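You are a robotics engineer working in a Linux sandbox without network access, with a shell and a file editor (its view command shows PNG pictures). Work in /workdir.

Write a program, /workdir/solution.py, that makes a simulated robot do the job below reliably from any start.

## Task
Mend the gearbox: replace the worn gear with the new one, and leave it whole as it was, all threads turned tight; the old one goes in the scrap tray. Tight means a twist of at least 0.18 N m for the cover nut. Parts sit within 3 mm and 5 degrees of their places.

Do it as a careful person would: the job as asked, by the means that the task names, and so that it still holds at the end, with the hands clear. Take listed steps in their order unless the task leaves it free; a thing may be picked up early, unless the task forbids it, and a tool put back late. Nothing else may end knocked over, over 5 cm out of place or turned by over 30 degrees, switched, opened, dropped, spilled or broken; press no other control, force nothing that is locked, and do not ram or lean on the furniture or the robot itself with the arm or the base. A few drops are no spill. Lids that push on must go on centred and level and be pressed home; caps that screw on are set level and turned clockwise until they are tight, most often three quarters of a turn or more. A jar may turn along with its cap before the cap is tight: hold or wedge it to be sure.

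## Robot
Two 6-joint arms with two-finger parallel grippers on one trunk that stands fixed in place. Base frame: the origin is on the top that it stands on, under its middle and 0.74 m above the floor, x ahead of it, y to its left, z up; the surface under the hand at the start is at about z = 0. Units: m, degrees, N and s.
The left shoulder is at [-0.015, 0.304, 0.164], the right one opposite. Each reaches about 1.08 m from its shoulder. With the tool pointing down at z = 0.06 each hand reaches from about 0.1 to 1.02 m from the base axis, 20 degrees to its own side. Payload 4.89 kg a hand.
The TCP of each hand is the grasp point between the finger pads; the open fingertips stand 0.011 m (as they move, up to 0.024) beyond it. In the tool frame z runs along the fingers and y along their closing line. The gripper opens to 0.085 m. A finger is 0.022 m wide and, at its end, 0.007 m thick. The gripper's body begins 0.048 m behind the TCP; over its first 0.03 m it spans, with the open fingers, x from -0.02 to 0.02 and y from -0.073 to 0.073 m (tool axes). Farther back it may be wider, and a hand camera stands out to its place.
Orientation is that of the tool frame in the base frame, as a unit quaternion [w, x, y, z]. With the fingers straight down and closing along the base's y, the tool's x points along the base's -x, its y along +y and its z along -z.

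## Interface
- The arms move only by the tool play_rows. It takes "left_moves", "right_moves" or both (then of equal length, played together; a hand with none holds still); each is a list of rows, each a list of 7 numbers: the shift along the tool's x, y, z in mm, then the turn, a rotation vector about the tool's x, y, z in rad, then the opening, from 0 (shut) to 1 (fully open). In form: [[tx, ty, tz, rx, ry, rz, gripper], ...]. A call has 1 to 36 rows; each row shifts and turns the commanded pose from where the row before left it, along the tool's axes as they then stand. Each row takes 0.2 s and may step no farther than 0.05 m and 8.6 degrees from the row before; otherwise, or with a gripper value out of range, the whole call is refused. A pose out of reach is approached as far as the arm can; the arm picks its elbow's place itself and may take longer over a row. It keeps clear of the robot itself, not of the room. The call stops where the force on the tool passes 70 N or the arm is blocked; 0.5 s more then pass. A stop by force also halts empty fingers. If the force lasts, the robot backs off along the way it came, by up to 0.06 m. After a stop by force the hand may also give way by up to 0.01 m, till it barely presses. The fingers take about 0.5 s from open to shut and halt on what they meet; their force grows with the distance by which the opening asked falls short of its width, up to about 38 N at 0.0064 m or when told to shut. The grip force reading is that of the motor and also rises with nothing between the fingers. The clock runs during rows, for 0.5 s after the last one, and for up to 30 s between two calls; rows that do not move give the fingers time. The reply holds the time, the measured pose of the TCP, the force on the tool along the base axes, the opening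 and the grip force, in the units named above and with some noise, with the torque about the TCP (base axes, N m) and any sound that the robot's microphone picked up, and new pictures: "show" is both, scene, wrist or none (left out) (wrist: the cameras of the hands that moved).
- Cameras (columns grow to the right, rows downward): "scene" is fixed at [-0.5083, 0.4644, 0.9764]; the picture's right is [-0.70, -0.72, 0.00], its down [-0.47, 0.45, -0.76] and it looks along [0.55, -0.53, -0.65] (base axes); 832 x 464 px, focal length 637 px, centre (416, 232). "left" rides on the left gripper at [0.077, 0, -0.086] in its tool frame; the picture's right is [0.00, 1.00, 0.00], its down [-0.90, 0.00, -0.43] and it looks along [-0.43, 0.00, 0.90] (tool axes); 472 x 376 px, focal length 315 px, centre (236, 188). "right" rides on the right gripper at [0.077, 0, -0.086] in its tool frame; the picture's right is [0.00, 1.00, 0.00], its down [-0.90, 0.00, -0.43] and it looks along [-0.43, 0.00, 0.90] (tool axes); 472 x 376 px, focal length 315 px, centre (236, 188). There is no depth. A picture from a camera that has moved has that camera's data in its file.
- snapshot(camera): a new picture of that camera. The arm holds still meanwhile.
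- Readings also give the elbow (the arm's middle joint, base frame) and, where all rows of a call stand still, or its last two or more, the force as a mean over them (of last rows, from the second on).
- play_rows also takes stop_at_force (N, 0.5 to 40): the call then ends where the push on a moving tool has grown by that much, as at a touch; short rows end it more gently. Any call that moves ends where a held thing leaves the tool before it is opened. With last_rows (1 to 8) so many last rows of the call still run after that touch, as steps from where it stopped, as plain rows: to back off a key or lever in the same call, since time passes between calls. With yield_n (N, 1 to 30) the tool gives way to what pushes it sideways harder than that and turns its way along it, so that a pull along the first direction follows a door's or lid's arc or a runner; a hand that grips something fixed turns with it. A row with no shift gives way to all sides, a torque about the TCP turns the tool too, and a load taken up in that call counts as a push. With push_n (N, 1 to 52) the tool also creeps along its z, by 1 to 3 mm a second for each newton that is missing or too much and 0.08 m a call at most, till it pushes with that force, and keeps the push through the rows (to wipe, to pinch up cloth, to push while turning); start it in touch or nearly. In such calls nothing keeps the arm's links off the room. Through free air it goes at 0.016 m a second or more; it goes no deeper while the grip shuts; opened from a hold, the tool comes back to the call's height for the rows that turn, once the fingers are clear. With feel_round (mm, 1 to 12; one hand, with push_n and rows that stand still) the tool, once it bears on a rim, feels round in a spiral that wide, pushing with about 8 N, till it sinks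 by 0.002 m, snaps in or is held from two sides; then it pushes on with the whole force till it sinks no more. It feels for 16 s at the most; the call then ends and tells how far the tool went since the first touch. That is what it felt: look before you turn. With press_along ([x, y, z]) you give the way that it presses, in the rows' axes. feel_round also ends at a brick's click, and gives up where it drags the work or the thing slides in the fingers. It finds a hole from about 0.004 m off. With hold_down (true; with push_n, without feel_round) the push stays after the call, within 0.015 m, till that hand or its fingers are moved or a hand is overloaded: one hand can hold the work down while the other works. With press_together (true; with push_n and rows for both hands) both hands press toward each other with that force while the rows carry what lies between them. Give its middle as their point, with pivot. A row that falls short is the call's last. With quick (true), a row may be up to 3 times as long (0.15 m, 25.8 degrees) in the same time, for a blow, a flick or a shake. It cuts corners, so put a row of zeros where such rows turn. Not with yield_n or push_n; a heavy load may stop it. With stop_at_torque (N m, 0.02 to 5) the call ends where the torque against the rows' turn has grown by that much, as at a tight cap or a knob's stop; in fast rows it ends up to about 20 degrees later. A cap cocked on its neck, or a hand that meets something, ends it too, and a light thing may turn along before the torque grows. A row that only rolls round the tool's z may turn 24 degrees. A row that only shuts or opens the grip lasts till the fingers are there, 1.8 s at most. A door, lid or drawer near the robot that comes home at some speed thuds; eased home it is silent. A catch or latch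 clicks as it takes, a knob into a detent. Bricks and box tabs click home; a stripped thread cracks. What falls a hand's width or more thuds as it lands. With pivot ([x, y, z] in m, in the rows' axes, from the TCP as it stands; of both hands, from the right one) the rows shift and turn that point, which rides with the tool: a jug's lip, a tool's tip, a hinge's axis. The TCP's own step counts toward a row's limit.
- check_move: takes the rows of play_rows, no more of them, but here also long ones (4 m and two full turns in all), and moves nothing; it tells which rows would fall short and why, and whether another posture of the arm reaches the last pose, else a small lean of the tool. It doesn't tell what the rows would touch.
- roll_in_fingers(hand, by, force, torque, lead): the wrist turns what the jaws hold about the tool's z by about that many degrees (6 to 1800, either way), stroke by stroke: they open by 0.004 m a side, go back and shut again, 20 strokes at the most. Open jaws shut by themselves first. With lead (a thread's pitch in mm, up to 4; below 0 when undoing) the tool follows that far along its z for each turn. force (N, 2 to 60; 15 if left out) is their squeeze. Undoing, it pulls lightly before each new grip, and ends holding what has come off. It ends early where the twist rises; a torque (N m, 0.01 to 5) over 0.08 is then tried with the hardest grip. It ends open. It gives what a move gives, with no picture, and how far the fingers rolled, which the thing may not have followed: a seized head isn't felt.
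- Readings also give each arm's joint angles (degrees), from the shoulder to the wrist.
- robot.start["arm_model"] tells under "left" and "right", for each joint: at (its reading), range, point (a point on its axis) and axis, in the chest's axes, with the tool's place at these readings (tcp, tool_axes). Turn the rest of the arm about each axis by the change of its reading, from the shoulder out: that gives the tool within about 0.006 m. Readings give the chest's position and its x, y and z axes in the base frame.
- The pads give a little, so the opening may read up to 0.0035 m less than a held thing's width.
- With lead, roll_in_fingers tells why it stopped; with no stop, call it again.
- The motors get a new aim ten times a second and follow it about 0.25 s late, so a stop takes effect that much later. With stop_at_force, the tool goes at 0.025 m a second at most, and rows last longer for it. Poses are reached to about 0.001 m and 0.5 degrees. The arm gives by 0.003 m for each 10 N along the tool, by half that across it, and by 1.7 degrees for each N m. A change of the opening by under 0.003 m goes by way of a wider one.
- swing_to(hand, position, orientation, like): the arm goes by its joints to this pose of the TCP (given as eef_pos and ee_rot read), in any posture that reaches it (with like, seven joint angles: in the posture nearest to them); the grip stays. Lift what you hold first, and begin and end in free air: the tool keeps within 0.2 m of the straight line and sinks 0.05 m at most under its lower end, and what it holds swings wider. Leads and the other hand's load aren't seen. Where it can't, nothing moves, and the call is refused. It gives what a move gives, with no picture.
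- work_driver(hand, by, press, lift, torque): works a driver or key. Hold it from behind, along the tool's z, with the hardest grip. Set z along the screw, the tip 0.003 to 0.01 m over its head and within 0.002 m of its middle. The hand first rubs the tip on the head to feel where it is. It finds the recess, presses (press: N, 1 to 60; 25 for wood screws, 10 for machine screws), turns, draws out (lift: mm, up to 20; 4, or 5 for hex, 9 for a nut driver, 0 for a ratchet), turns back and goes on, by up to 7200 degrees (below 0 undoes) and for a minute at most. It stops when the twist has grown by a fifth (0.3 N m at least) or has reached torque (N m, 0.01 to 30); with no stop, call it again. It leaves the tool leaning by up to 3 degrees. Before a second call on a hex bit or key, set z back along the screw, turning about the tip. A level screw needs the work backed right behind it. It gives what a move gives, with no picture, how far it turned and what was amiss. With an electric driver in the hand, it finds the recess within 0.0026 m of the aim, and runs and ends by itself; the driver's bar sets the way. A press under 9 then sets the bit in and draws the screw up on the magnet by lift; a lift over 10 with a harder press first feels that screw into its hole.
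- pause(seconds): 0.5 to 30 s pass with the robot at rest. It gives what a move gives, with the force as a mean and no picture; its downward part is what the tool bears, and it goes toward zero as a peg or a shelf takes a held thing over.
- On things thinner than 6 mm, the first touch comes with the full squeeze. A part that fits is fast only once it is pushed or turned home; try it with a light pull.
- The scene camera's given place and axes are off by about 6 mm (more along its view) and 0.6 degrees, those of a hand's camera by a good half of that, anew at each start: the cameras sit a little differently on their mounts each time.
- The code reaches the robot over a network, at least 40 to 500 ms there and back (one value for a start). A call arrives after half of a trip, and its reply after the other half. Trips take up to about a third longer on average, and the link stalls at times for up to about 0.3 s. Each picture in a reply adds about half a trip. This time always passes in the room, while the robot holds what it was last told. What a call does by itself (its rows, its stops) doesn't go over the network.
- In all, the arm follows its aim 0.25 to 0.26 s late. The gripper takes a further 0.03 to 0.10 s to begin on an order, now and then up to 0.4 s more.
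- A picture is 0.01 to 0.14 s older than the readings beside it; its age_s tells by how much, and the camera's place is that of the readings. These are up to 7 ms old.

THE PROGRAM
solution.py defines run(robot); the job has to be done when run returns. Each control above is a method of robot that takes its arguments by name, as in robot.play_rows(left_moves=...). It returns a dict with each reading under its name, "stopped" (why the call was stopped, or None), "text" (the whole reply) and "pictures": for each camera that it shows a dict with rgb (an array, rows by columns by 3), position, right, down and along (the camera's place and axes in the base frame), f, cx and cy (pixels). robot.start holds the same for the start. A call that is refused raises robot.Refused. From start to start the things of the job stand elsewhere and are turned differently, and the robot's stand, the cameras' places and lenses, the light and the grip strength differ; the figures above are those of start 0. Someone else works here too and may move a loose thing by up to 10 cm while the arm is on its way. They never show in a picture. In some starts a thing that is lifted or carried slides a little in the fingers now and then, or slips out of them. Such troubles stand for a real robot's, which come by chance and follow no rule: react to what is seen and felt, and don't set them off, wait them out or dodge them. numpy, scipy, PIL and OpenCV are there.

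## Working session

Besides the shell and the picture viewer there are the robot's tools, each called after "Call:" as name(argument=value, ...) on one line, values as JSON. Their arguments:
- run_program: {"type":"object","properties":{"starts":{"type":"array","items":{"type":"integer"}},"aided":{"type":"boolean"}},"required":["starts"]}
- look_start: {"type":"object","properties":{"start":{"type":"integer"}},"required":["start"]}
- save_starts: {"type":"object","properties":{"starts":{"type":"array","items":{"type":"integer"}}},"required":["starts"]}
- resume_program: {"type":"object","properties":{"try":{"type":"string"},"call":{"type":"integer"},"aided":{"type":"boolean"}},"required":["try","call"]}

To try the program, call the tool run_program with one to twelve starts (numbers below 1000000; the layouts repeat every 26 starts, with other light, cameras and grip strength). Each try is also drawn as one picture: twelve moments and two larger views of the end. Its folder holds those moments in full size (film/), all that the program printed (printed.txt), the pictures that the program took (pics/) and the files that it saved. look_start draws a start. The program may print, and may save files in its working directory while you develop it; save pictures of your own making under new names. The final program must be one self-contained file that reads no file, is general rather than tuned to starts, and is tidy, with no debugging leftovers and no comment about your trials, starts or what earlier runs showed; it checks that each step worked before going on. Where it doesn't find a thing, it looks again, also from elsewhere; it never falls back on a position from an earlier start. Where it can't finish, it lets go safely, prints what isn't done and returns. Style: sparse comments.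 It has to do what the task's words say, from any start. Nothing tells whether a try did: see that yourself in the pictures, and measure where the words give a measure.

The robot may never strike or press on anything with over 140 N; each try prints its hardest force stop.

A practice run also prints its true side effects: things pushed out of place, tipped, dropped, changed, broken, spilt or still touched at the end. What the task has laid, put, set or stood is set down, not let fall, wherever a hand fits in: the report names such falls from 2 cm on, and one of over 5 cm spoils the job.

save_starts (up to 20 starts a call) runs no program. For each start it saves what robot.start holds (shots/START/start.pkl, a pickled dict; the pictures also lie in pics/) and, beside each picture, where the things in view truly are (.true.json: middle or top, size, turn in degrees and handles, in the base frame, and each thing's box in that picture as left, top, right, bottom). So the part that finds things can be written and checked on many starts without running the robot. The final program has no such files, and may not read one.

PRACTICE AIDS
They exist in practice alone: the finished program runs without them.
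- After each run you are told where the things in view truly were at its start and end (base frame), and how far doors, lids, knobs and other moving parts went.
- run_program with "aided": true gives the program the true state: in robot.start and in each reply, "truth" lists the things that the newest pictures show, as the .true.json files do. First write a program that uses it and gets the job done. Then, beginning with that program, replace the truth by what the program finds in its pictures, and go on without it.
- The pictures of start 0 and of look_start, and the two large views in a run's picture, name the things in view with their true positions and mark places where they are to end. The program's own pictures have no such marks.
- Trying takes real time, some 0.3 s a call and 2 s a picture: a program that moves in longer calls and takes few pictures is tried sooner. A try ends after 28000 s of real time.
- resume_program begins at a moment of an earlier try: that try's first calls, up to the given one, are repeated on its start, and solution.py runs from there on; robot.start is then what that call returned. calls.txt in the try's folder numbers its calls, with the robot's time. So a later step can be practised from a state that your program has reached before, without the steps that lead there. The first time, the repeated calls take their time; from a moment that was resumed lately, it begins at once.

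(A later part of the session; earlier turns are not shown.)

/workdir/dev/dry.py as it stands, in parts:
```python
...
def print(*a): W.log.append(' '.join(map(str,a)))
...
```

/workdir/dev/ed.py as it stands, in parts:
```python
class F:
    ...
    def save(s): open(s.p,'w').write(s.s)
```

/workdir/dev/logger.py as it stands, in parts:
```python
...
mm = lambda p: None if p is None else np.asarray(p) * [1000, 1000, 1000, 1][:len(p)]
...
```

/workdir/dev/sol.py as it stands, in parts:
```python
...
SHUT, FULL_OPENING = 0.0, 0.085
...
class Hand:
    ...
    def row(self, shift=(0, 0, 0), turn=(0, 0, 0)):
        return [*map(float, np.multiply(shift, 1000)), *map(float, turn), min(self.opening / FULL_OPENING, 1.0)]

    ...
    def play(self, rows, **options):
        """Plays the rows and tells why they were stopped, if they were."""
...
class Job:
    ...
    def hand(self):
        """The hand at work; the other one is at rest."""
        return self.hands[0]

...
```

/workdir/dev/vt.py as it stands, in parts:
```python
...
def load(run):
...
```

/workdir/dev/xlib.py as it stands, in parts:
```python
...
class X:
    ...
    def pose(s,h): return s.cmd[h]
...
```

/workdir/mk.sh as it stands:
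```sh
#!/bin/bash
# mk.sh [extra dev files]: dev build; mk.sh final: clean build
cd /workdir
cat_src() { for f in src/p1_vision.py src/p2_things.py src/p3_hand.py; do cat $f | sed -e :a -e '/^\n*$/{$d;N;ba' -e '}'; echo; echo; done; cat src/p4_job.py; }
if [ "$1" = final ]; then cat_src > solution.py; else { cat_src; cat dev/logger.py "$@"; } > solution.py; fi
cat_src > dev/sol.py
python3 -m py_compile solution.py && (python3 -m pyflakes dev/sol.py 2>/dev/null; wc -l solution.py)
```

View /workdir/runs/045_start284/film.png

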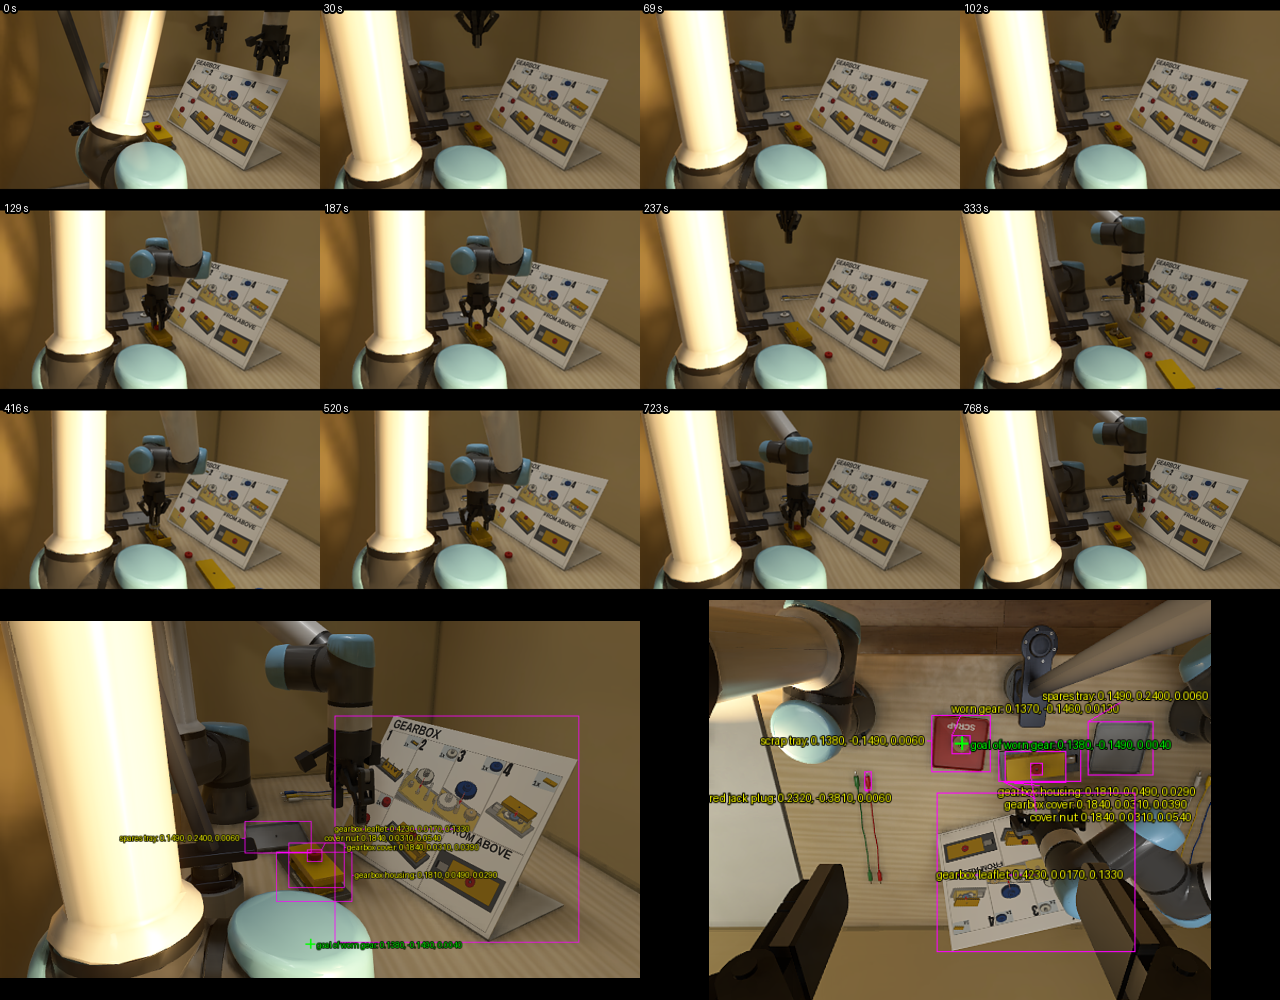

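Call:
run_program(starts=[296,297,298,299,300,301,302,303,304,305,306,307])

```text
start 296: the program ran to its end; ended at 653 s after 368 calls; force stops 0; side effects: none; picture: runs/046_start296/film.png
truly, at the start (base frame, m): gearbox housing middle [0.184, -0.112, 0.029], turned -41.0 degrees; new gear middle [0.052, 0.163, 0.009], turned 79.0 degrees; gearbox cover middle [0.197, -0.123, 0.04], turned -41.0 degrees; cover nut middle [0.197, -0.123, 0.054], turned -41.0 degrees; scrap tray top [0.195, -0.306, 0.004], turned -106.0 degrees; gearbox leaflet middle [0.457, -0.122, 0.133], turned -77.0 degrees; green patch lead middle [0.385, -0.56, 0.003]; red patch lead middle [0.385, -0.53, 0.003]; green jack plug middle [0.538, -0.559, 0.006], turned -90.0 degrees; red jack plug middle [0.538, -0.531, 0.006], turned -90.0 degrees; spares tray middle [0.186, 0.074, 0.006], turned -84.0 degrees; scrap tray middle [0.195, -0.306, 0.006], turned -106.0 degrees
truly, at the end (base frame, m): gearbox housing middle [0.184, -0.111, 0.029], turned -41.0 degrees; gearbox cover middle [0.197, -0.123, 0.039], turned -41.0 degrees; cover nut middle [0.197, -0.123, 0.054], turned 65.0 degrees; worn gear middle [0.194, -0.304, 0.013], turned -30.0 degrees; scrap tray top [0.195, -0.306, 0.004], turned -106.0 degrees; gearbox leaflet middle [0.457, -0.122, 0.133], turned -77.0 degrees; spares tray middle [0.186, 0.074, 0.006], turned -84.0 degrees; scrap tray middle [0.195, -0.306, 0.006], turned -106.0 degrees; white jack plug middle [0.232, 0.311, 0.006], turned -90.0 degrees; white patch lead middle [0.385, 0.31, 0.003]; yellow jack plug middle [0.232, 0.341, 0.006], turned -90.0 degrees
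The cover nut is tight at 0.35 N m.
The gearbox is mended.

start 297: the program ran to its end; ended at 636 s after 363 calls; force stops 0; side effects: none; picture: runs/046_start297/film.png
truly, at the start (base frame, m): gearbox housing middle [0.201, -0.016, 0.029], turned -116.0 degrees; new gear middle [0.1, 0.185, 0.013], turned -130.0 degrees; gearbox cover middle [0.193, -0.032, 0.04], turned -116.0 degrees; cover nut middle [0.193, -0.032, 0.054], turned -116.0 degrees; scrap tray top [0.188, -0.226, 0.004], turned -75.0 degrees; gearbox leaflet middle [0.466, -0.021, 0.133], turned -84.0 degrees; red jack plug middle [0.538, -0.431, 0.006], turned -90.0 degrees; green jack plug middle [0.538, -0.459, 0.006], turned -90.0 degrees; red patch lead middle [0.385, -0.43, 0.003]; green patch lead middle [0.385, -0.46, 0.003]; white jack plug middle [0.538, 0.411, 0.006], turned -90.0 degrees
truly, at the end (base frame, m): gearbox housing middle [0.199, -0.018, 0.029], turned -117.0 degrees; new gear middle [0.203, -0.011, 0.028], turned -67.0 degrees; idler gear middle [0.19, -0.034, 0.035], turned -117.0 degrees; gearbox cover middle [0.191, -0.035, 0.039], turned -117.0 degrees; cover nut middle [0.19, -0.034, 0.054], turned 100.0 degrees; worn gear middle [0.189, -0.227, 0.013], turned -115.0 degrees; scrap tray top [0.188, -0.226, 0.004], turned -75.0 degrees; spares tray middle [0.142, 0.177, 0.006], turned -90.0 degrees; scrap tray middle [0.188, -0.226, 0.006], turned -75.0 degrees; gearbox leaflet middle [0.466, -0.021, 0.133], turned -84.0 degrees
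The cover nut is tight at 0.31 N m.
The gearbox is mended.

start 298: the program ran to its end; ended at 707 s after 348 calls; force stops 0; side effects: none; picture: runs/046_start298/film.png
truly, at the start (base frame, m): gearbox housing middle [0.182, -0.015, 0.029], turned -109.0 degrees; new gear middle [0.15, 0.207, 0.013], turned -153.0 degrees; gearbox cover middle [0.176, -0.032, 0.04], turned -109.0 degrees; cover nut middle [0.176, -0.032, 0.054], turned -109.0 degrees; scrap tray top [0.191, -0.246, 0.004], turned -68.0 degrees; gearbox leaflet middle [0.457, 0.017, 0.133], turned -98.0 degrees; red jack plug middle [0.538, -0.431, 0.006], turned -90.0 degrees; red patch lead middle [0.385, -0.43, 0.003]; green jack plug middle [0.538, -0.459, 0.006], turned -90.0 degrees; green patch lead middle [0.385, -0.46, 0.003]; white jack plug middle [0.538, 0.411, 0.006], turned -90.0 degrees; yellow jack plug middle [0.538, 0.441, 0.006], turned -90.0 degrees; white patch lead middle [0.385, 0.41, 0.003]; red jack plug middle [0.232, -0.431, 0.006], turned -90.0 degrees; blue jack plug middle [0.538, 0.471, 0.006], turned -90.0 degrees; scrap tray middle [0.191, -0.246, 0.006], turned -68.0 degrees
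truly, at the end (base frame, m): gearbox housing middle [0.181, -0.015, 0.029], turned -109.0 degrees; new gear middle [0.184, -0.008, 0.028], turned -84.0 degrees; idler gear middle [0.175, -0.032, 0.035], turned 56.0 degrees; gearbox cover middle [0.017, -0.289, 0.008], turned -126.0 degrees; worn gear middle [0.19, -0.247, 0.013], turned -104.0 degrees; scrap tray top [0.191, -0.246, 0.004], turned -68.0 degrees; scrap tray middle [0.191, -0.246, 0.006], turned -68.0 degrees; red jack plug middle [0.232, -0.431, 0.006], turned -90.0 degrees; green jack plug middle [0.232, -0.459, 0.006], turned -90.0 degrees; red patch lead middle [0.385, -0.43, 0.003]; green patch lead middle [0.385, -0.46, 0.003]
Trouble: the fingers missed the cover.
Trouble: the cover is caught.
Trouble: the cover is caught.
Trouble: the cover is caught.
Trouble: the cover is caught.
Trouble: the cover is caught.
Not done: put on the cover; put on the cover nut; tighten the cover nut.

start 299: the program ran to its end; ended at 574 s after 319 calls; force stops 0; side effects: none; picture: runs/046_start299/film.png
truly, at the start (base frame, m): gearbox housing middle [0.133, 0.006, 0.029], turned 94.0 degrees; new gear middle [0.082, -0.273, 0.009], turned -129.0 degrees; gearbox cover middle [0.132, 0.024, 0.04], turned 94.0 degrees; cover nut middle [0.132, 0.024, 0.054], turned 94.0 degrees; scrap tray top [0.074, 0.216, 0.004], turned 75.0 degrees
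truly, at the end (base frame, m): gearbox housing middle [0.134, 0.009, 0.029], turned 93.0 degrees; gearbox cover middle [0.133, 0.026, 0.039], turned 93.0 degrees; cover nut middle [0.133, 0.027, 0.054], turned 80.0 degrees; worn gear middle [0.074, 0.219, 0.013], turned 90.0 degrees; scrap tray top [0.074, 0.216, 0.004], turned 75.0 degrees; scrap tray middle [0.074, 0.216, 0.006], turned 75.0 degrees; spares tray middle [0.057, -0.185, 0.006], turned 88.0 degrees; gearbox leaflet middle [-0.217, -0.001, 0.133], turned 79.0 degrees
The cover nut is tight at 0.30 N m.
The gearbox is mended.

start 300: the program ran to its end; ended at 680 s after 350 calls; force stops 0; side effects: none; picture: runs/046_start300/film.png
truly, at the start (base frame, m): gearbox housing middle [0.126, 0.095, 0.029], turned -81.0 degrees; new gear middle [0.24, 0.171, 0.009], turned 127.0 degrees; gearbox cover middle [0.128, 0.077, 0.04], turned -81.0 degrees; cover nut middle [0.128, 0.077, 0.054], turned -81.0 degrees; scrap tray top [0.165, -0.104, 0.004], turned -100.0 degrees; gearbox leaflet middle [0.418, 0.128, 0.133], turned -94.0 degrees; white patch lead middle [0.385, 0.51, 0.003]; yellow patch lead middle [0.385, 0.54, 0.003]; blue patch lead middle [0.385, 0.57, 0.003]; white jack plug middle [0.538, 0.511, 0.006], turned -90.0 degrees; yellow jack plug middle [0.538, 0.541, 0.006], turned -90.0 degrees; blue jack plug middle [0.538, 0.571, 0.006], turned -90.0 degrees; spares tray middle [0.192, 0.314, 0.006], turned -95.0 degrees; scrap tray middle [0.165, -0.104, 0.006], turned -100.0 degrees
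truly, at the end (base frame, m): gearbox housing middle [0.126, 0.096, 0.029], turned -81.0 degrees; gearbox cover middle [0.129, 0.078, 0.039], turned -81.0 degrees; cover nut middle [0.129, 0.078, 0.054], turned -24.0 degrees; worn gear middle [0.166, -0.106, 0.013], turned -90.0 degrees; scrap tray top [0.165, -0.104, 0.004], turned -100.0 degrees; scrap tray middle [0.165, -0.104, 0.006], turned -100.0 degrees; gearbox leaflet middle [0.418, 0.128, 0.133], turned -94.0 degrees; spares tray middle [0.192, 0.314, 0.006], turned -95.0 degrees; red jack plug middle [0.232, -0.331, 0.006], turned -90.0 degrees
The cover nut is tight at 0.33 N m.
The gearbox is mended.

start 301: the program ran to its end; ended at 1088 s after 489 calls; force stops 0; side effects: none; picture: runs/046_start301/film.png
truly, at the start (base frame, m): gearbox housing middle [0.109, 0.038, 0.029], turned -89.0 degrees; new gear middle [0.246, 0.129, 0.009], turned -123.0 degrees; gearbox cover middle [0.109, 0.02, 0.04], turned -89.0 degrees; cover nut middle [0.109, 0.02, 0.054], turned -89.0 degrees; scrap tray top [0.138, -0.168, 0.004], turned -81.0 degrees; gearbox leaflet middle [0.444, 0.008, 0.133], turned -90.0 degrees; white jack plug middle [0.538, 0.461, 0.006], turned -90.0 degrees; red jack plug middle [0.538, -0.381, 0.006], turned -90.0 degrees; yellow jack plug middle [0.538, 0.491, 0.006], turned -90.0 degrees; white patch lead middle [0.385, 0.46, 0.003]; green jack plug middle [0.538, -0.409, 0.006], turned -90.0 degrees; yellow patch lead middle [0.385, 0.49, 0.003]; blue jack plug middle [0.538, 0.521, 0.006], turned -90.0 degrees; red patch lead middle [0.385, -0.38, 0.003]; blue patch lead middle [0.385, 0.52, 0.003]; green patch lead middle [0.385, -0.41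, 0.003]
truly, at the end (base frame, m): gearbox housing middle [0.109, 0.038, 0.029], turned -88.0 degrees; new gear middle [0.108, 0.045, 0.028], turned 151.0 degrees; idler gear middle [0.109, 0.019, 0.035], turned 154.0 degrees; gearbox cover middle [0.11, 0.019, 0.039], turned -88.0 degrees; cover nut middle [0.109, 0.02, 0.054], turned 92.0 degrees; worn gear middle [0.138, -0.169, 0.013], turned -68.0 degrees; scrap tray top [0.138, -0.168, 0.004], turned -81.0 degrees; scrap tray middle [0.138, -0.168, 0.006], turned -81.0 degrees; spares tray middle [0.142, 0.244, 0.006], turned -91.0 degrees; gearbox leaflet middle [0.444, 0.008, 0.133], turned -90.0 degrees
Trouble: the worn gear slipped out of the fingers.
Trouble: the fingers missed the worn gear.
The cover nut is tight at 0.37 N m.
The gearbox is mended.

start 302: the program ran to its end; ended at 746 s after 396 calls; force stops 0; side effects: none; picture: runs/046_start302/film.png
truly, at the start (base frame, m): gearbox housing middle [0.219, -0.018, 0.029], turned -93.0 degrees; new gear middle [0.032, 0.171, 0.009], turned 77.0 degrees; gearbox cover middle [0.218, -0.036, 0.04], turned -93.0 degrees; cover nut middle [0.218, -0.036, 0.054], turned -93.0 degrees; scrap tray top [0.198, -0.223, 0.004], turned -81.0 degrees; gearbox leaflet middle [0.456, 0.013, 0.133], turned -102.0 degrees; red jack plug middle [0.538, -0.431, 0.006], turned -90.0 degrees; green jack plug middle [0.538, -0.459, 0.006], turned -90.0 degrees; red patch lead middle [0.385, -0.43, 0.003]; green patch lead middle [0.385, -0.46, 0.003]; white jack plug middle [0.538, 0.411, 0.006], turned -90.0 degrees
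truly, at the end (base frame, m): gearbox housing middle [0.219, -0.019, 0.029], turned -94.0 degrees; gearbox cover middle [0.218, -0.037, 0.039], turned -94.0 degrees; cover nut middle [0.218, -0.037, 0.054], turned -82.0 degrees; worn gear middle [0.199, -0.227, 0.013], turned -90.0 degrees; scrap tray top [0.198, -0.223, 0.004], turned -81.0 degrees; gearbox leaflet middle [0.456, 0.013, 0.133], turned -102.0 degrees; scrap tray middle [0.198, -0.223, 0.006], turned -81.0 degrees; spares tray middle [0.175, 0.186, 0.006], turned -103.0 degrees; red jack plug middle [0.232, -0.431, 0.006], turned -90.0 degrees; red patch lead middle [0.385, -0.43, 0.003]; green jack plug middle [0.232, -0.459, 0.006], turned -90.0 degrees; green patch lead middle [0.385, -0.46, 0.003]
Trouble: the new gear slipped out of the fingers.
The cover nut is tight at 0.30 N m.
The gearbox is mended.

start 303: the program ran to its end; ended at 597 s after 340 calls; force stops 0; side effects: none; picture: runs/046_start303/film.png
truly, at the start (base frame, m): gearbox housing middle [0.117, -0.124, 0.029], turned -104.0 degrees; new gear middle [0.232, -0.13, 0.009], turned 171.0 degrees; gearbox cover middle [0.113, -0.142, 0.04], turned -104.0 degrees; cover nut middle [0.113, -0.142, 0.054], turned -104.0 degrees; gearbox leaflet middle [0.417, -0.092, 0.133], turned -84.0 degrees; red patch lead middle [0.385, -0.53, 0.003]; green patch lead middle [0.385, -0.56, 0.003]; red jack plug middle [0.232, -0.531, 0.006], turned -90.0 degrees; green jack plug middle [0.232, -0.559, 0.006], turned -90.0 degrees; red jack plug middle [0.538, -0.531, 0.006], turned -90.0 degrees; green jack plug middle [0.538, -0.559, 0.006], turned -90.0 degrees; scrap tray middle [0.196, -0.348,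 0.006], turned -90.0 degrees
truly, at the end (base frame, m): gearbox housing middle [0.116, -0.123, 0.029], turned -105.0 degrees; gearbox cover middle [0.112, -0.14, 0.039], turned -105.0 degrees; cover nut middle [0.112, -0.14, 0.054], turned 158.0 degrees; worn gear middle [0.195, -0.346, 0.013], turned -121.0 degrees; scrap tray top [0.196, -0.348, 0.004], turned -90.0 degrees; scrap tray middle [0.196, -0.348, 0.006], turned -90.0 degrees; gearbox leaflet middle [0.417, -0.092, 0.133], turned -84.0 degrees; spares tray middle [0.188, 0.12, 0.006], turned -69.0 degrees; red jack plug middle [0.232, -0.531, 0.006], turned -90.0 degrees; green jack plug middle [0.232, -0.559, 0.006], turned -90.0 degrees; red patch lead middle [0.385, -0.53, 0.003]
The cover nut is tight at 0.29 N m.
The gearbox is mended.

start 304: the program ran to its end; ended at 710 s after 399 calls; force stops 0; side effects: none; picture: runs/046_start304/film.png
truly, at the start (base frame, m): gearbox housing middle [0.195, -0.067, 0.029], turned -83.0 degrees; new gear middle [0.079, -0.049, 0.009], turned 76.0 degrees; gearbox cover middle [0.197, -0.085, 0.04], turned -83.0 degrees; cover nut middle [0.197, -0.085, 0.054], turned -83.0 degrees; scrap tray top [0.153, -0.259, 0.004], turned -99.0 degrees; gearbox leaflet middle [0.461, -0.086, 0.133], turned -95.0 degrees; green patch lead middle [0.385, -0.51, 0.003]; red patch lead middle [0.385, -0.48, 0.003]; green jack plug middle [0.538, -0.509, 0.006], turned -90.0 degrees; red jack plug middle [0.538, -0.481, 0.006], turned -90.0 degrees
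truly, at the end (base frame, m): gearbox housing middle [0.193, -0.068, 0.029], turned -84.0 degrees; new gear middle [0.191, -0.06, 0.028], turned 8.0 degrees; idler gear middle [0.194, -0.086, 0.035], turned 156.0 degrees; gearbox cover middle [0.194, -0.086, 0.039], turned -84.0 degrees; cover nut middle [0.195, -0.086, 0.054], turned 38.0 degrees; worn gear middle [0.154, -0.258, 0.013], turned -78.0 degrees; scrap tray top [0.153, -0.259, 0.004], turned -99.0 degrees; scrap tray middle [0.153, -0.259, 0.006], turned -99.0 degrees; spares tray middle [0.166, 0.15, 0.006], turned -84.0 degrees; gearbox leaflet middle [0.461, -0.086, 0.133], turned -95.0 degrees
Trouble: the fingers missed the new gear.
The cover nut is tight at 0.31 N m.
The gearbox is mended.

start 305: the program ran to its end; ended at 761 s after 368 calls; force stops 0; side effects: none; picture: runs/046_start305/film.png
truly, at the start (base frame, m): gearbox housing middle [0.189, -0.007, 0.029], turned -99.0 degrees; new gear middle [0.246, 0.149, 0.009], turned -54.0 degrees; gearbox cover middle [0.186, -0.024, 0.04], turned -99.0 degrees; cover nut middle [0.186, -0.024, 0.054], turned -99.0 degrees; scrap tray top [0.172, -0.226, 0.004], turned -60.0 degrees; gearbox leaflet middle [0.409, -0.034, 0.133], turned -84.0 degrees; red jack plug middle [0.538, -0.431, 0.006], turned -90.0 degrees; green jack plug middle [0.538, -0.459, 0.006], turned -90.0 degrees; red patch lead middle [0.385, -0.43, 0.003]; green patch lead middle [0.385, -0.46, 0.003]; white jack plug middle [0.538, 0.411, 0.006], turned -90.0 degrees; yellow jack plug middle [0.538, 0.441, 0.006], turned -90.0 degrees; white patch lead middle [0.385, 0.41, 0.003]; red jack plug middle [0.232, -0.431, 0.006],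 turned -90.0 degrees; blue jack plug middle [0.538, 0.471, 0.006], turned -90.0 degrees; yellow patch lead middle [0.385, 0.44, 0.003]
truly, at the end (base frame, m): gearbox housing middle [0.186, -0.007, 0.029], turned -100.0 degrees; gearbox cover middle [0.184, -0.025, 0.039], turned -100.0 degrees; cover nut middle [0.183, -0.025, 0.054], turned -147.0 degrees; worn gear middle [0.171, -0.223, 0.013], turned -105.0 degrees; scrap tray top [0.172, -0.227, 0.004], turned -60.0 degrees; gearbox leaflet middle [0.409, -0.034, 0.133], turned -84.0 degrees; scrap tray middle [0.172, -0.227, 0.006], turned -60.0 degrees; spares tray middle [0.131, 0.198, 0.006], turned -97.0 degrees; red jack plug middle [0.232, -0.431, 0.006], turned -90.0 degrees; red patch lead middle [0.385, -0.43, 0.003]; green jack plug middle [0.232, -0.459, 0.006], turned -90.0 degrees
The cover nut is tight at 0.34 N m.
The gearbox is mended.

start 306: the program ran to its end; ended at 692 s after 368 calls; force stops 0; side effects: none; picture: runs/046_start306/film.png
truly, at the start (base frame, m): gearbox housing middle [0.224, -0.017, 0.029], turned -90.0 degrees; new gear middle [0.09, 0.208, 0.009], turned 118.0 degrees; gearbox cover middle [0.224, -0.035, 0.04], turned -90.0 degrees; cover nut middle [0.224, -0.035, 0.054], turned -90.0 degrees; scrap tray top [0.187, -0.21, 0.004], turned -92.0 degrees; gearbox leaflet middle [0.444, -0.025, 0.133], turned -99.0 degrees; red jack plug middle [0.538, -0.431, 0.006], turned -90.0 degrees; green jack plug middle [0.538, -0.459, 0.006], turned -90.0 degrees; red patch lead middle [0.385, -0.43, 0.003]; green patch lead middle [0.385, -0.46, 0.003]; white jack plug middle [0.538, 0.411, 0.006], turned -90.0 degrees; yellow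 jack plug middle [0.538, 0.441, 0.006], turned -90.0 degrees
truly, at the end (base frame, m): gearbox housing middle [0.223, -0.017, 0.029], turned -90.0 degrees; new gear middle [0.223, -0.008, 0.028], turned 27.0 degrees; idler gear middle [0.223, -0.035, 0.035], turned -29.0 degrees; gearbox cover middle [0.223, -0.035, 0.039], turned -90.0 degrees; cover nut middle [0.223, -0.035, 0.054], turned 144.0 degrees; worn gear middle [0.187, -0.208, 0.013], turned -91.0 degrees; scrap tray top [0.187, -0.21, 0.004], turned -92.0 degrees; gearbox leaflet middle [0.444, -0.025, 0.133], turned -99.0 degrees; scrap tray middle [0.187, -0.21, 0.006], turned -92.0 degrees; spares tray middle [0.184, 0.183, 0.006], turned -77.0 degrees; red jack plug middle [0.232, -0.431, 0.006], turned -90.0 degrees; red patch lead middle [0.385, -0.43, 0.003]; green jack plug middle [0.232, -0.459, 0.006], turned -90.0 degrees; green patch lead middle [0.385, -0.46, 0.003]
The cover nut is tight at 0.31 N m.
The gearbox is mended.

start 307: the program ran to its end; ended at 686 s after 405 calls; force stops 0; side effects: none; picture: runs/046_start307/film.png
truly, at the start (base frame, m): gearbox housing middle [0.177, -0.013, 0.029], turned -67.0 degrees; new gear middle [0.143, 0.221, 0.013], turned -84.0 degrees; gearbox cover middle [0.184, -0.03, 0.04], turned -67.0 degrees; cover nut middle [0.184, -0.03, 0.054], turned -67.0 degrees; scrap tray top [0.073, -0.214, 0.004], turned -78.0 degrees; red jack plug middle [0.488, -0.431, 0.006], turned -90.0 degrees; green jack plug middle [0.488, -0.459, 0.006], turned -90.0 degrees; red patch lead middle [0.335, -0.43, 0.003]; green patch lead middle [0.335, -0.46, 0.003]; white jack plug middle [0.488, 0.411, 0.006], turned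 -90.0 degrees; gearbox leaflet middle [0.379, -0.037, 0.133], turned -87.0 degrees; yellow jack plug middle [0.488, 0.441, 0.006], turned -90.0 degrees; blue jack plug middle [0.488, 0.471, 0.006], turned -90.0 degrees; white patch lead middle [0.335, 0.41, 0.003]; yellow patch lead middle [0.335, 0.44, 0.003]
truly, at the end (base frame, m): gearbox housing middle [0.178, -0.011, 0.029], turned -66.0 degrees; gearbox cover middle [0.185, -0.028, 0.039], turned -66.0 degrees; cover nut middle [0.185, -0.028, 0.054], turned -9.0 degrees; worn gear middle [0.076, -0.212, 0.013], turned -63.0 degrees; scrap tray top [0.073, -0.214, 0.004], turned -78.0 degrees; gearbox leaflet middle [0.379, -0.037, 0.133], turned -87.0 degrees; spares tray middle [0.143, 0.221, 0.006], turned -84.0 degrees; scrap tray middle [0.073, -0.214, 0.006], turned -78.0 degrees; red jack plug middle [0.182, -0.431, 0.006], turned -90.0 degrees; red patch lead middle [0.335, -0.43, 0.003]; white jack plug middle [0.182, 0.411, 0.006], turned -90.0 degrees
Trouble: the fingers missed the cover nut.
The cover nut is tight at 0.29 N m.
The gearbox is mended.
```

View /workdir/runs/046_start298/film.png

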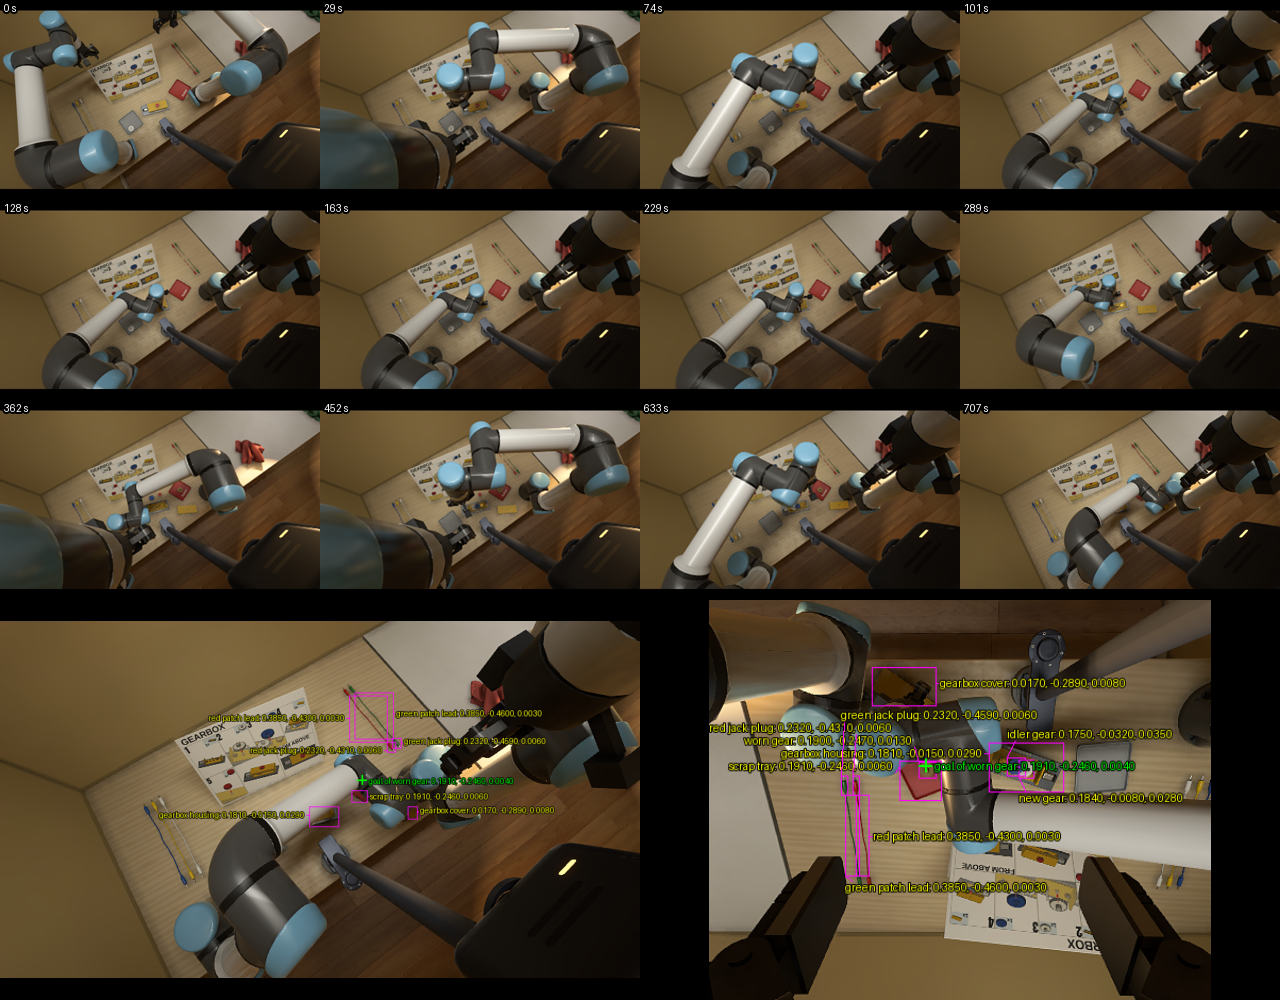

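```bash
cd /workdir && cmp solution.py dev/final_045.py; ls runs/046_start298/pics | grep png | tail -40 | tr '\n' ' '; echo; tail -130 runs/046_start298/calls.txt | cut -c1-160
```

```text
206_left.png 208_left.png 211_left.png 217_right.png 240_right.png 242_right.png 244_right.png 247_right.png 249_right.png 271_right.png 273_right.png 275_right.png 282_left.png 292_left.png 294_left.png 296_left.png 298_left.png 300_left.png 302_left.png 305_left.png 316_left.png 318_left.png 321_left.png 323_left.png 325_left.png 337_left.png 339_left.png 341_left.png 343_left.png 346_left.png 357_left.png 359_left.png 361_left.png 364_left.png 366_left.png 377_left.png 380_left.png 382_left.png 384_left.png 386_left.png 
219 420.4 s play_rows
220 421.5 s play_rows
221 422.8 s play_rows
222 424.0 s play_rows
223 424.3 s check_move
224 428.7 s play_rows
225 429.7 s play_rows
226 433.2 s play_rows
227 436.8 s play_rows
228 438.8 s play_rows
229 439.8 s play_rows
230 441.1 s play_rows
231 441.4 s check_move
232 444.8 s play_rows
233 445.4 s check_move
234 446.6 s play_rows
235 447.2 s check_move
236 449.6 s play_rows
237 451.7 s check_move
238 453.3 s play_rows
239 456.8 s play_rows
240 460.2 s play_rows
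241 460.5 s check_move
242 463.5 s play_rows
243 464.0 s check_move
244 467.4 s play_rows
245 471.1 s play_rows
246 472.1 s play_rows
247 473.9 s play_rows
248 475.2 s play_rows
249 479.0 s play_rows
250 479.4 s check_move
251 482.8 s play_rows
252 483.4 s check_move
253 489.0 s play_rows
254 489.7 s check_move
255 491.3 s play_rows
256 491.9 s check_move
257 494.1 s play_rows
258 494.6 s check_move
259 500.6 s play_rows
260 502.8 s check_move
261 509.6 s play_rows
262 510.3 s check_move
263 511.5 s play_rows
264 512.0 s check_move
265 516.2 s play_rows
266 520.4 s play_rows
267 521.3 s play_rows
268 523.2 s play_rows
269 525.3 s play_rows
270 526.7 s play_rows
271 528.1 s play_rows
272 531.1 s play_rows
273 531.4 s check_move
274 536.0 s play_rows
275 536.5 s check_move
276 538.6 s play_rows
277 539.2 s check_move
278 545.0 s play_rows
279 547.5 s check_move
280 554.3 s play_rows
281 554.9 s check_move
282 556.0 s play_rows
283 556.5 s check_move
284 560.7 s play_rows
285 564.9 s play_rows
286 565.9 s play_rows
287 567.8 s play_rows
288 570.0 s play_rows
289 571.4 s play_rows
290 572.8 s play_rows
291 575.8 s play_rows
292 576.1 s check_move
293 580.3 s play_rows
294 580.9 s check_move
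295 583.1 s play_rows
296 583.6 s check_move
297 589.5 s play_rows
298 591.3 s check_move
299 598.1 s play_rows
300 598.7 s check_move
301 599.9 s play_rows
302 600.5 s check_move
303 604.6 s play_rows
304 608.8 s play_rows
305 609.7 s play_rows
306 611.3 s play_rows
307 613.5 s play_rows
308 614.8 s play_rows
309 616.2 s play_rows
310 619.2 s play_rows
311 619.5 s check_move
312 623.7 s play_rows
313 624.3 s check_move
314 626.4 s play_rows
315 627.0 s check_move
316 632.8 s play_rows
317 634.7 s check_move
318 641.5 s play_rows
319 642.1 s check_move
320 643.3 s play_rows
321 643.9 s check_move
322 648.0 s play_rows
323 652.2 s play_rows
324 653.1 s play_rows
325 655.0 s play_rows
326 657.2 s play_rows
327 658.4 s play_rows
328 659.8 s play_rows
329 662.7 s play_rows
330 663.1 s check_move
331 667.3 s play_rows
332 667.9 s check_move
333 670.1 s play_rows
334 670.7 s check_move
335 676.7 s play_rows
336 678.8 s check_move
337 685.8 s play_rows
338 686.4 s check_move
339 687.6 s play_rows
340 688.1 s check_move
341 692.3 s play_rows
342 696.5 s play_rows
343 697.6 s play_rows
344 699.1 s play_rows
345 701.2 s play_rows
346 702.5 s play_rows
347 703.9 s play_rows
348 706.9 s play_rows
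```

```bash
cd /workdir && python3 - <<'E'
from PIL import Image, ImageDraw
import json,glob
fs=sorted(glob.glob('runs/046_start298/pics/*.png'))
sel=[f for f in fs if any(k in f for k in ('247_','249_','271_','273_','275_','282_','292_','294_','296_','305_','316_','386_'))]
W,H=472,376
im=Image.new('RGB',(W*4,H*3))
for i,f in enumerate(sel):
    a=Image.open(f).convert('RGB'); j=json.load(open(f[:-4]+'.json'))
    ImageDraw.Draw(a).text((4,4),f.split('/')[-1]+' '+str([round(x,3) for x in j.get('position',[])]),fill=(255,255,0))
    im.paste(a,((i%4)*W,(i//4)*H))
im.resize((1600,956)).save('/tmp/m298.png')
E
cat src/p1_vision.py | sed -n 1,75p
```

```text
"""Mends the gearbox: the worn gear goes to the scrap tray, the new one on its shaft.

Lengths are in metres and angles in degrees. The tool points down, but for a hand's lean, so its
pose is (x, y, z, heading), the heading being the direction from the TCP to the hand's camera.
A thing's pose is that of its underside. The gearbox's frame is centred on the stud, with x
pointing away from the motor.
"""
import copy
from contextlib import suppress
from itertools import product

import cv2
import numpy as np
from scipy.ndimage import distance_transform_edt, grey_closing, map_coordinates, uniform_filter
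from scipy.optimize import least_squares
from scipy.spatial.distance import cdist
from scipy.spatial.transform import Rotation

CAMERA_PLACE = np.array([0.077, 0.0, -0.086])
CAMERA_AXES = np.array([[0, 1, 0], [-0.9027, 0, -0.4303], [-0.4303, 0, 0.9027]]).T
SHUT, FULL_OPENING = 0.0, 0.085
TRAVEL_HEIGHT, SURVEY_HEIGHT = 0.1, 0.38
UP = np.array([0, 0, 1.0, 0])
ANY_HEADING = np.arange(0.0, 360, 15)

PLATE = (-0.116, 0.080, -0.038, 0.038)
COVER = (-0.069, 0.069, -0.028, 0.028)
TRAY = (-0.065, 0.065, -0.065, 0.065)
PLATE_TOP, SHAFT_TOP, STUD_TOP, TRAY_FLOOR = 0.012, 0.041, 0.057, 0.004
THREAD_START, THREAD_PITCH = 0.053, 0.001
TIGHT = 0.26


class Trouble(Exception):
    """A step that did not work."""


def unit(angle):
    a = np.radians(angle)
    return np.stack([np.cos(a), np.sin(a), np.zeros_like(a)], -1)


def spin(angle):
    return np.column_stack([unit(angle), unit(angle + 90), [0, 0, 1]])


def wrap(angle, period=360):
    return (angle + period / 2) % period - period / 2


def ramp(value, low, high):
    return np.clip((value - low) / (high - low), 0, 1)


def apart(a, b):
    return np.hypot(a[0] - b[0], a[1] - b[1])


def placed(points, pose):
    return np.asarray(points) @ spin(pose[3]).T + pose[:3]


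def poses(points, headings):
    points, headings = np.broadcast_arrays(np.atleast_2d(points), np.reshape(headings, (-1, 1)))
    return np.column_stack([points, headings[:, 0]])


def raised(tools, height=TRAVEL_HEIGHT):
    return np.maximum(tools, [-np.inf, -np.inf, height, -np.inf])


def grid(xs, ys, z):
    return np.array([(x, y, z) for x in xs for y in ys], float)
```

View /tmp/m298.png

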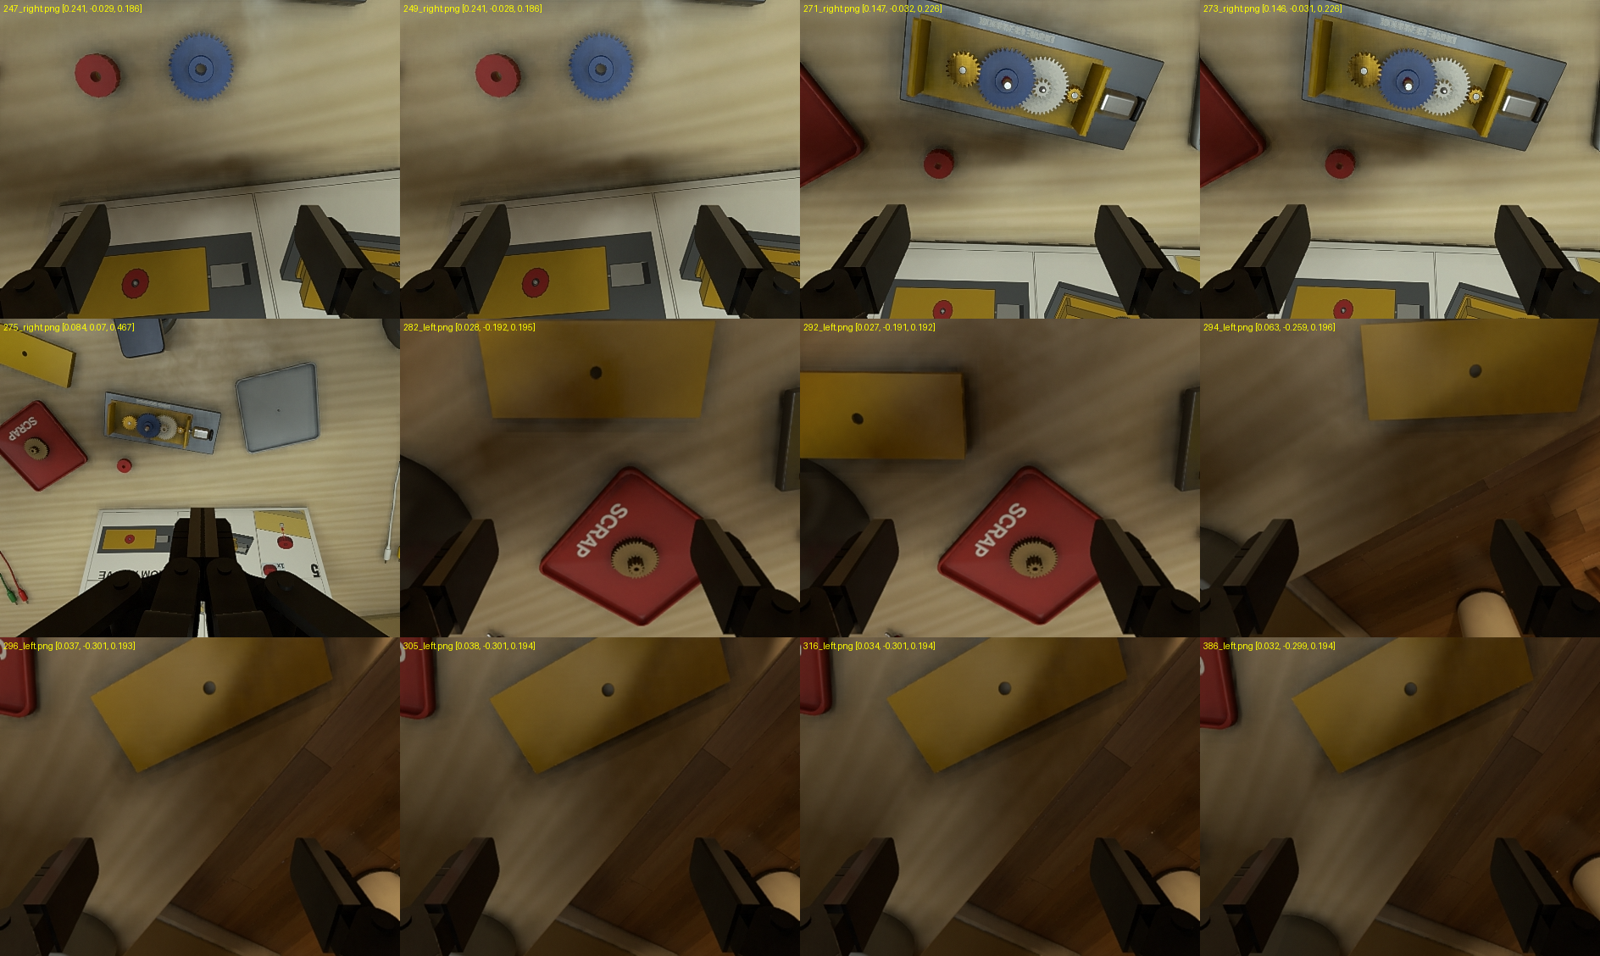

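```bash
cd /workdir && cat > dev/m_probe.py <<'E'

def main(job):
    rb = job.hand.robot; S = rb.start
    print({h.name: mm(h.base) for h in job.hands}, 'w', S['left_gripper_width'], 'pos', mm(S['left_eef_pos']))
    for t in S.get('truth') or []:
        if 'cover' in t['name']: print(t['name'], t.get('centre'), t.get('yaw'), t.get('tilt'))
    h = job.hands[0]; h.opening = SHUT
    print('axes', h.axes.round(2).tolist(), 'heading', h.pose[3], 'right joints', S['right_joint angles'], 'left', S['left_joint angles'])
    for i in range(8):
        stop = h.play([h.row(h.axes.T @ [0, 0, 0.006])], stop_at_force=9, show='both' if i % 4 == 3 else 'none')
        print(mm(h.pose), h.reply['left_force'], h.reply['left_ft_torque'], bool(stop), [(t['centre'], t['tilt']) for t in h.reply.get('truth') or [] if t['name'] == 'gearbox cover'])
        if stop: break
    rb.r.snapshot(camera='right'); rb.r.snapshot(camera='left'); rb.r.snapshot(camera='scene')
E
./mk.sh dev/m_probe.py
```

```text
1578 solution.py
```

Call:
resume_program(try="046_start298", call=344, aided=true)

```text
start 298: the program ran to its end; ended at 695 s after 4 calls; force stops 0; side effects: none; picture: runs/047_start298/film.png
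truly, at the start (base frame, m): gearbox housing middle [0.182, -0.015, 0.029], turned -109.0 degrees; new gear middle [0.15, 0.207, 0.013], turned -153.0 degrees; gearbox cover middle [0.176, -0.032, 0.04], turned -109.0 degrees; cover nut middle [0.176, -0.032, 0.054], turned -109.0 degrees; scrap tray top [0.191, -0.246, 0.004], turned -68.0 degrees; gearbox leaflet middle [0.457, 0.017, 0.133], turned -98.0 degrees; red jack plug middle [0.538, -0.431, 0.006], turned -90.0 degrees; red patch lead middle [0.385, -0.43, 0.003]; green jack plug middle [0.538, -0.459, 0.006], turned -90.0 degrees; green patch lead middle [0.385, -0.46, 0.003]; white jack plug middle [0.538, 0.411, 0.006], turned -90.0 degrees; yellow jack plug middle [0.538, 0.441, 0.006], turned -90.0 degrees; white patch lead middle [0.385, 0.41, 0.003]; red jack plug middle [0.232, -0.431, 0.006], turned -90.0 degrees; blue jack plug middle [0.538, 0.471, 0.006], turned -90.0 degrees; scrap tray middle [0.191, -0.246, 0.006], turned -68.0 degrees
truly, at the end (base frame, m): gearbox housing middle [0.181, -0.014, 0.029], turned -109.0 degrees; gearbox cover middle [0.022, -0.294, 0.008], turned -129.0 degrees; worn gear middle [0.19, -0.247, 0.013], turned -105.0 degrees; scrap tray top [0.191, -0.246, 0.004], turned -68.0 degrees; scrap tray middle [0.191, -0.246, 0.006], turned -68.0 degrees; red jack plug middle [0.232, -0.431, 0.006], turned -90.0 degrees; green jack plug middle [0.232, -0.459, 0.006], turned -90.0 degrees; red patch lead middle [0.385, -0.43, 0.003]; green patch lead middle [0.385, -0.46, 0.003]
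{'left': array([ 59.9, 420.1, 164.1]), 'right': array([  59.9, -419.9,  164.1])} w 0.0 pos [  32.3 -266.5   38.8]
gearbox cover [0.022, -0.294, 0.008] -129.0 0
cover nut [0.246, -0.1, 0.007] -157.0 0
axes [[0.59, 0.81, -0.0], [0.81, -0.59, -0.01], [-0.01, 0.0, -1.0]] heading 53.89852450992095 right joints [74.7, 9.0, 0.0, 1.4, 10.1, 89.8, 74.8] left [81.0, 36.4, 0.0, 88.8, 125.6, 89.9, -45.0]
[  32.6 -266.6   40.6   53.9] [-0.9, -0.3, 0.0] [0.02, 0.03, -0.02] True [([0.022, -0.294, 0.008], 0)]
clock 693.8 calls 1 cpu 0
```

```bash
cd /workdir && ./mk.sh
```

```text
1565 solution.py
```

Call:
run_program(starts=[298])

```text
start 298: the program ran to its end; ended at 696 s after 362 calls; force stops 0; side effects: none; picture: runs/048_start298/film.png
truly, at the start (base frame, m): gearbox housing middle [0.182, -0.015, 0.029], turned -109.0 degrees; new gear middle [0.15, 0.207, 0.013], turned -153.0 degrees; gearbox cover middle [0.176, -0.032, 0.04], turned -109.0 degrees; cover nut middle [0.176, -0.032, 0.054], turned -109.0 degrees; scrap tray top [0.191, -0.246, 0.004], turned -68.0 degrees; gearbox leaflet middle [0.457, 0.017, 0.133], turned -98.0 degrees; red jack plug middle [0.538, -0.431, 0.006], turned -90.0 degrees; red patch lead middle [0.385, -0.43, 0.003]; green jack plug middle [0.538, -0.459, 0.006], turned -90.0 degrees; green patch lead middle [0.385, -0.46, 0.003]; white jack plug middle [0.538, 0.411, 0.006], turned -90.0 degrees; yellow jack plug middle [0.538, 0.441, 0.006], turned -90.0 degrees; white patch lead middle [0.385, 0.41, 0.003]; red jack plug middle [0.232, -0.431, 0.006], turned -90.0 degrees; blue jack plug middle [0.538, 0.471, 0.006], turned -90.0 degrees; scrap tray middle [0.191, -0.246, 0.006], turned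 -68.0 degrees
truly, at the end (base frame, m): gearbox housing middle [0.179, -0.013, 0.029], turned -109.0 degrees; gearbox cover middle [0.173, -0.03, 0.039], turned -109.0 degrees; cover nut middle [0.173, -0.03, 0.054], turned -57.0 degrees; worn gear middle [0.188, -0.246, 0.013], turned -98.0 degrees; scrap tray top [0.191, -0.246, 0.004], turned -68.0 degrees; scrap tray middle [0.191, -0.246, 0.006], turned -68.0 degrees; gearbox leaflet middle [0.457, 0.017, 0.133], turned -98.0 degrees; spares tray middle [0.189, 0.187, 0.006], turned -85.0 degrees; red jack plug middle [0.232, -0.431, 0.006], turned -90.0 degrees; green jack plug middle [0.232, -0.459, 0.006], turned -90.0 degrees; red patch lead middle [0.385, -0.43, 0.003]
The cover nut is tight at 0.31 N m.
The gearbox is mended.
clock 695.9 calls 362 cpu 44
```

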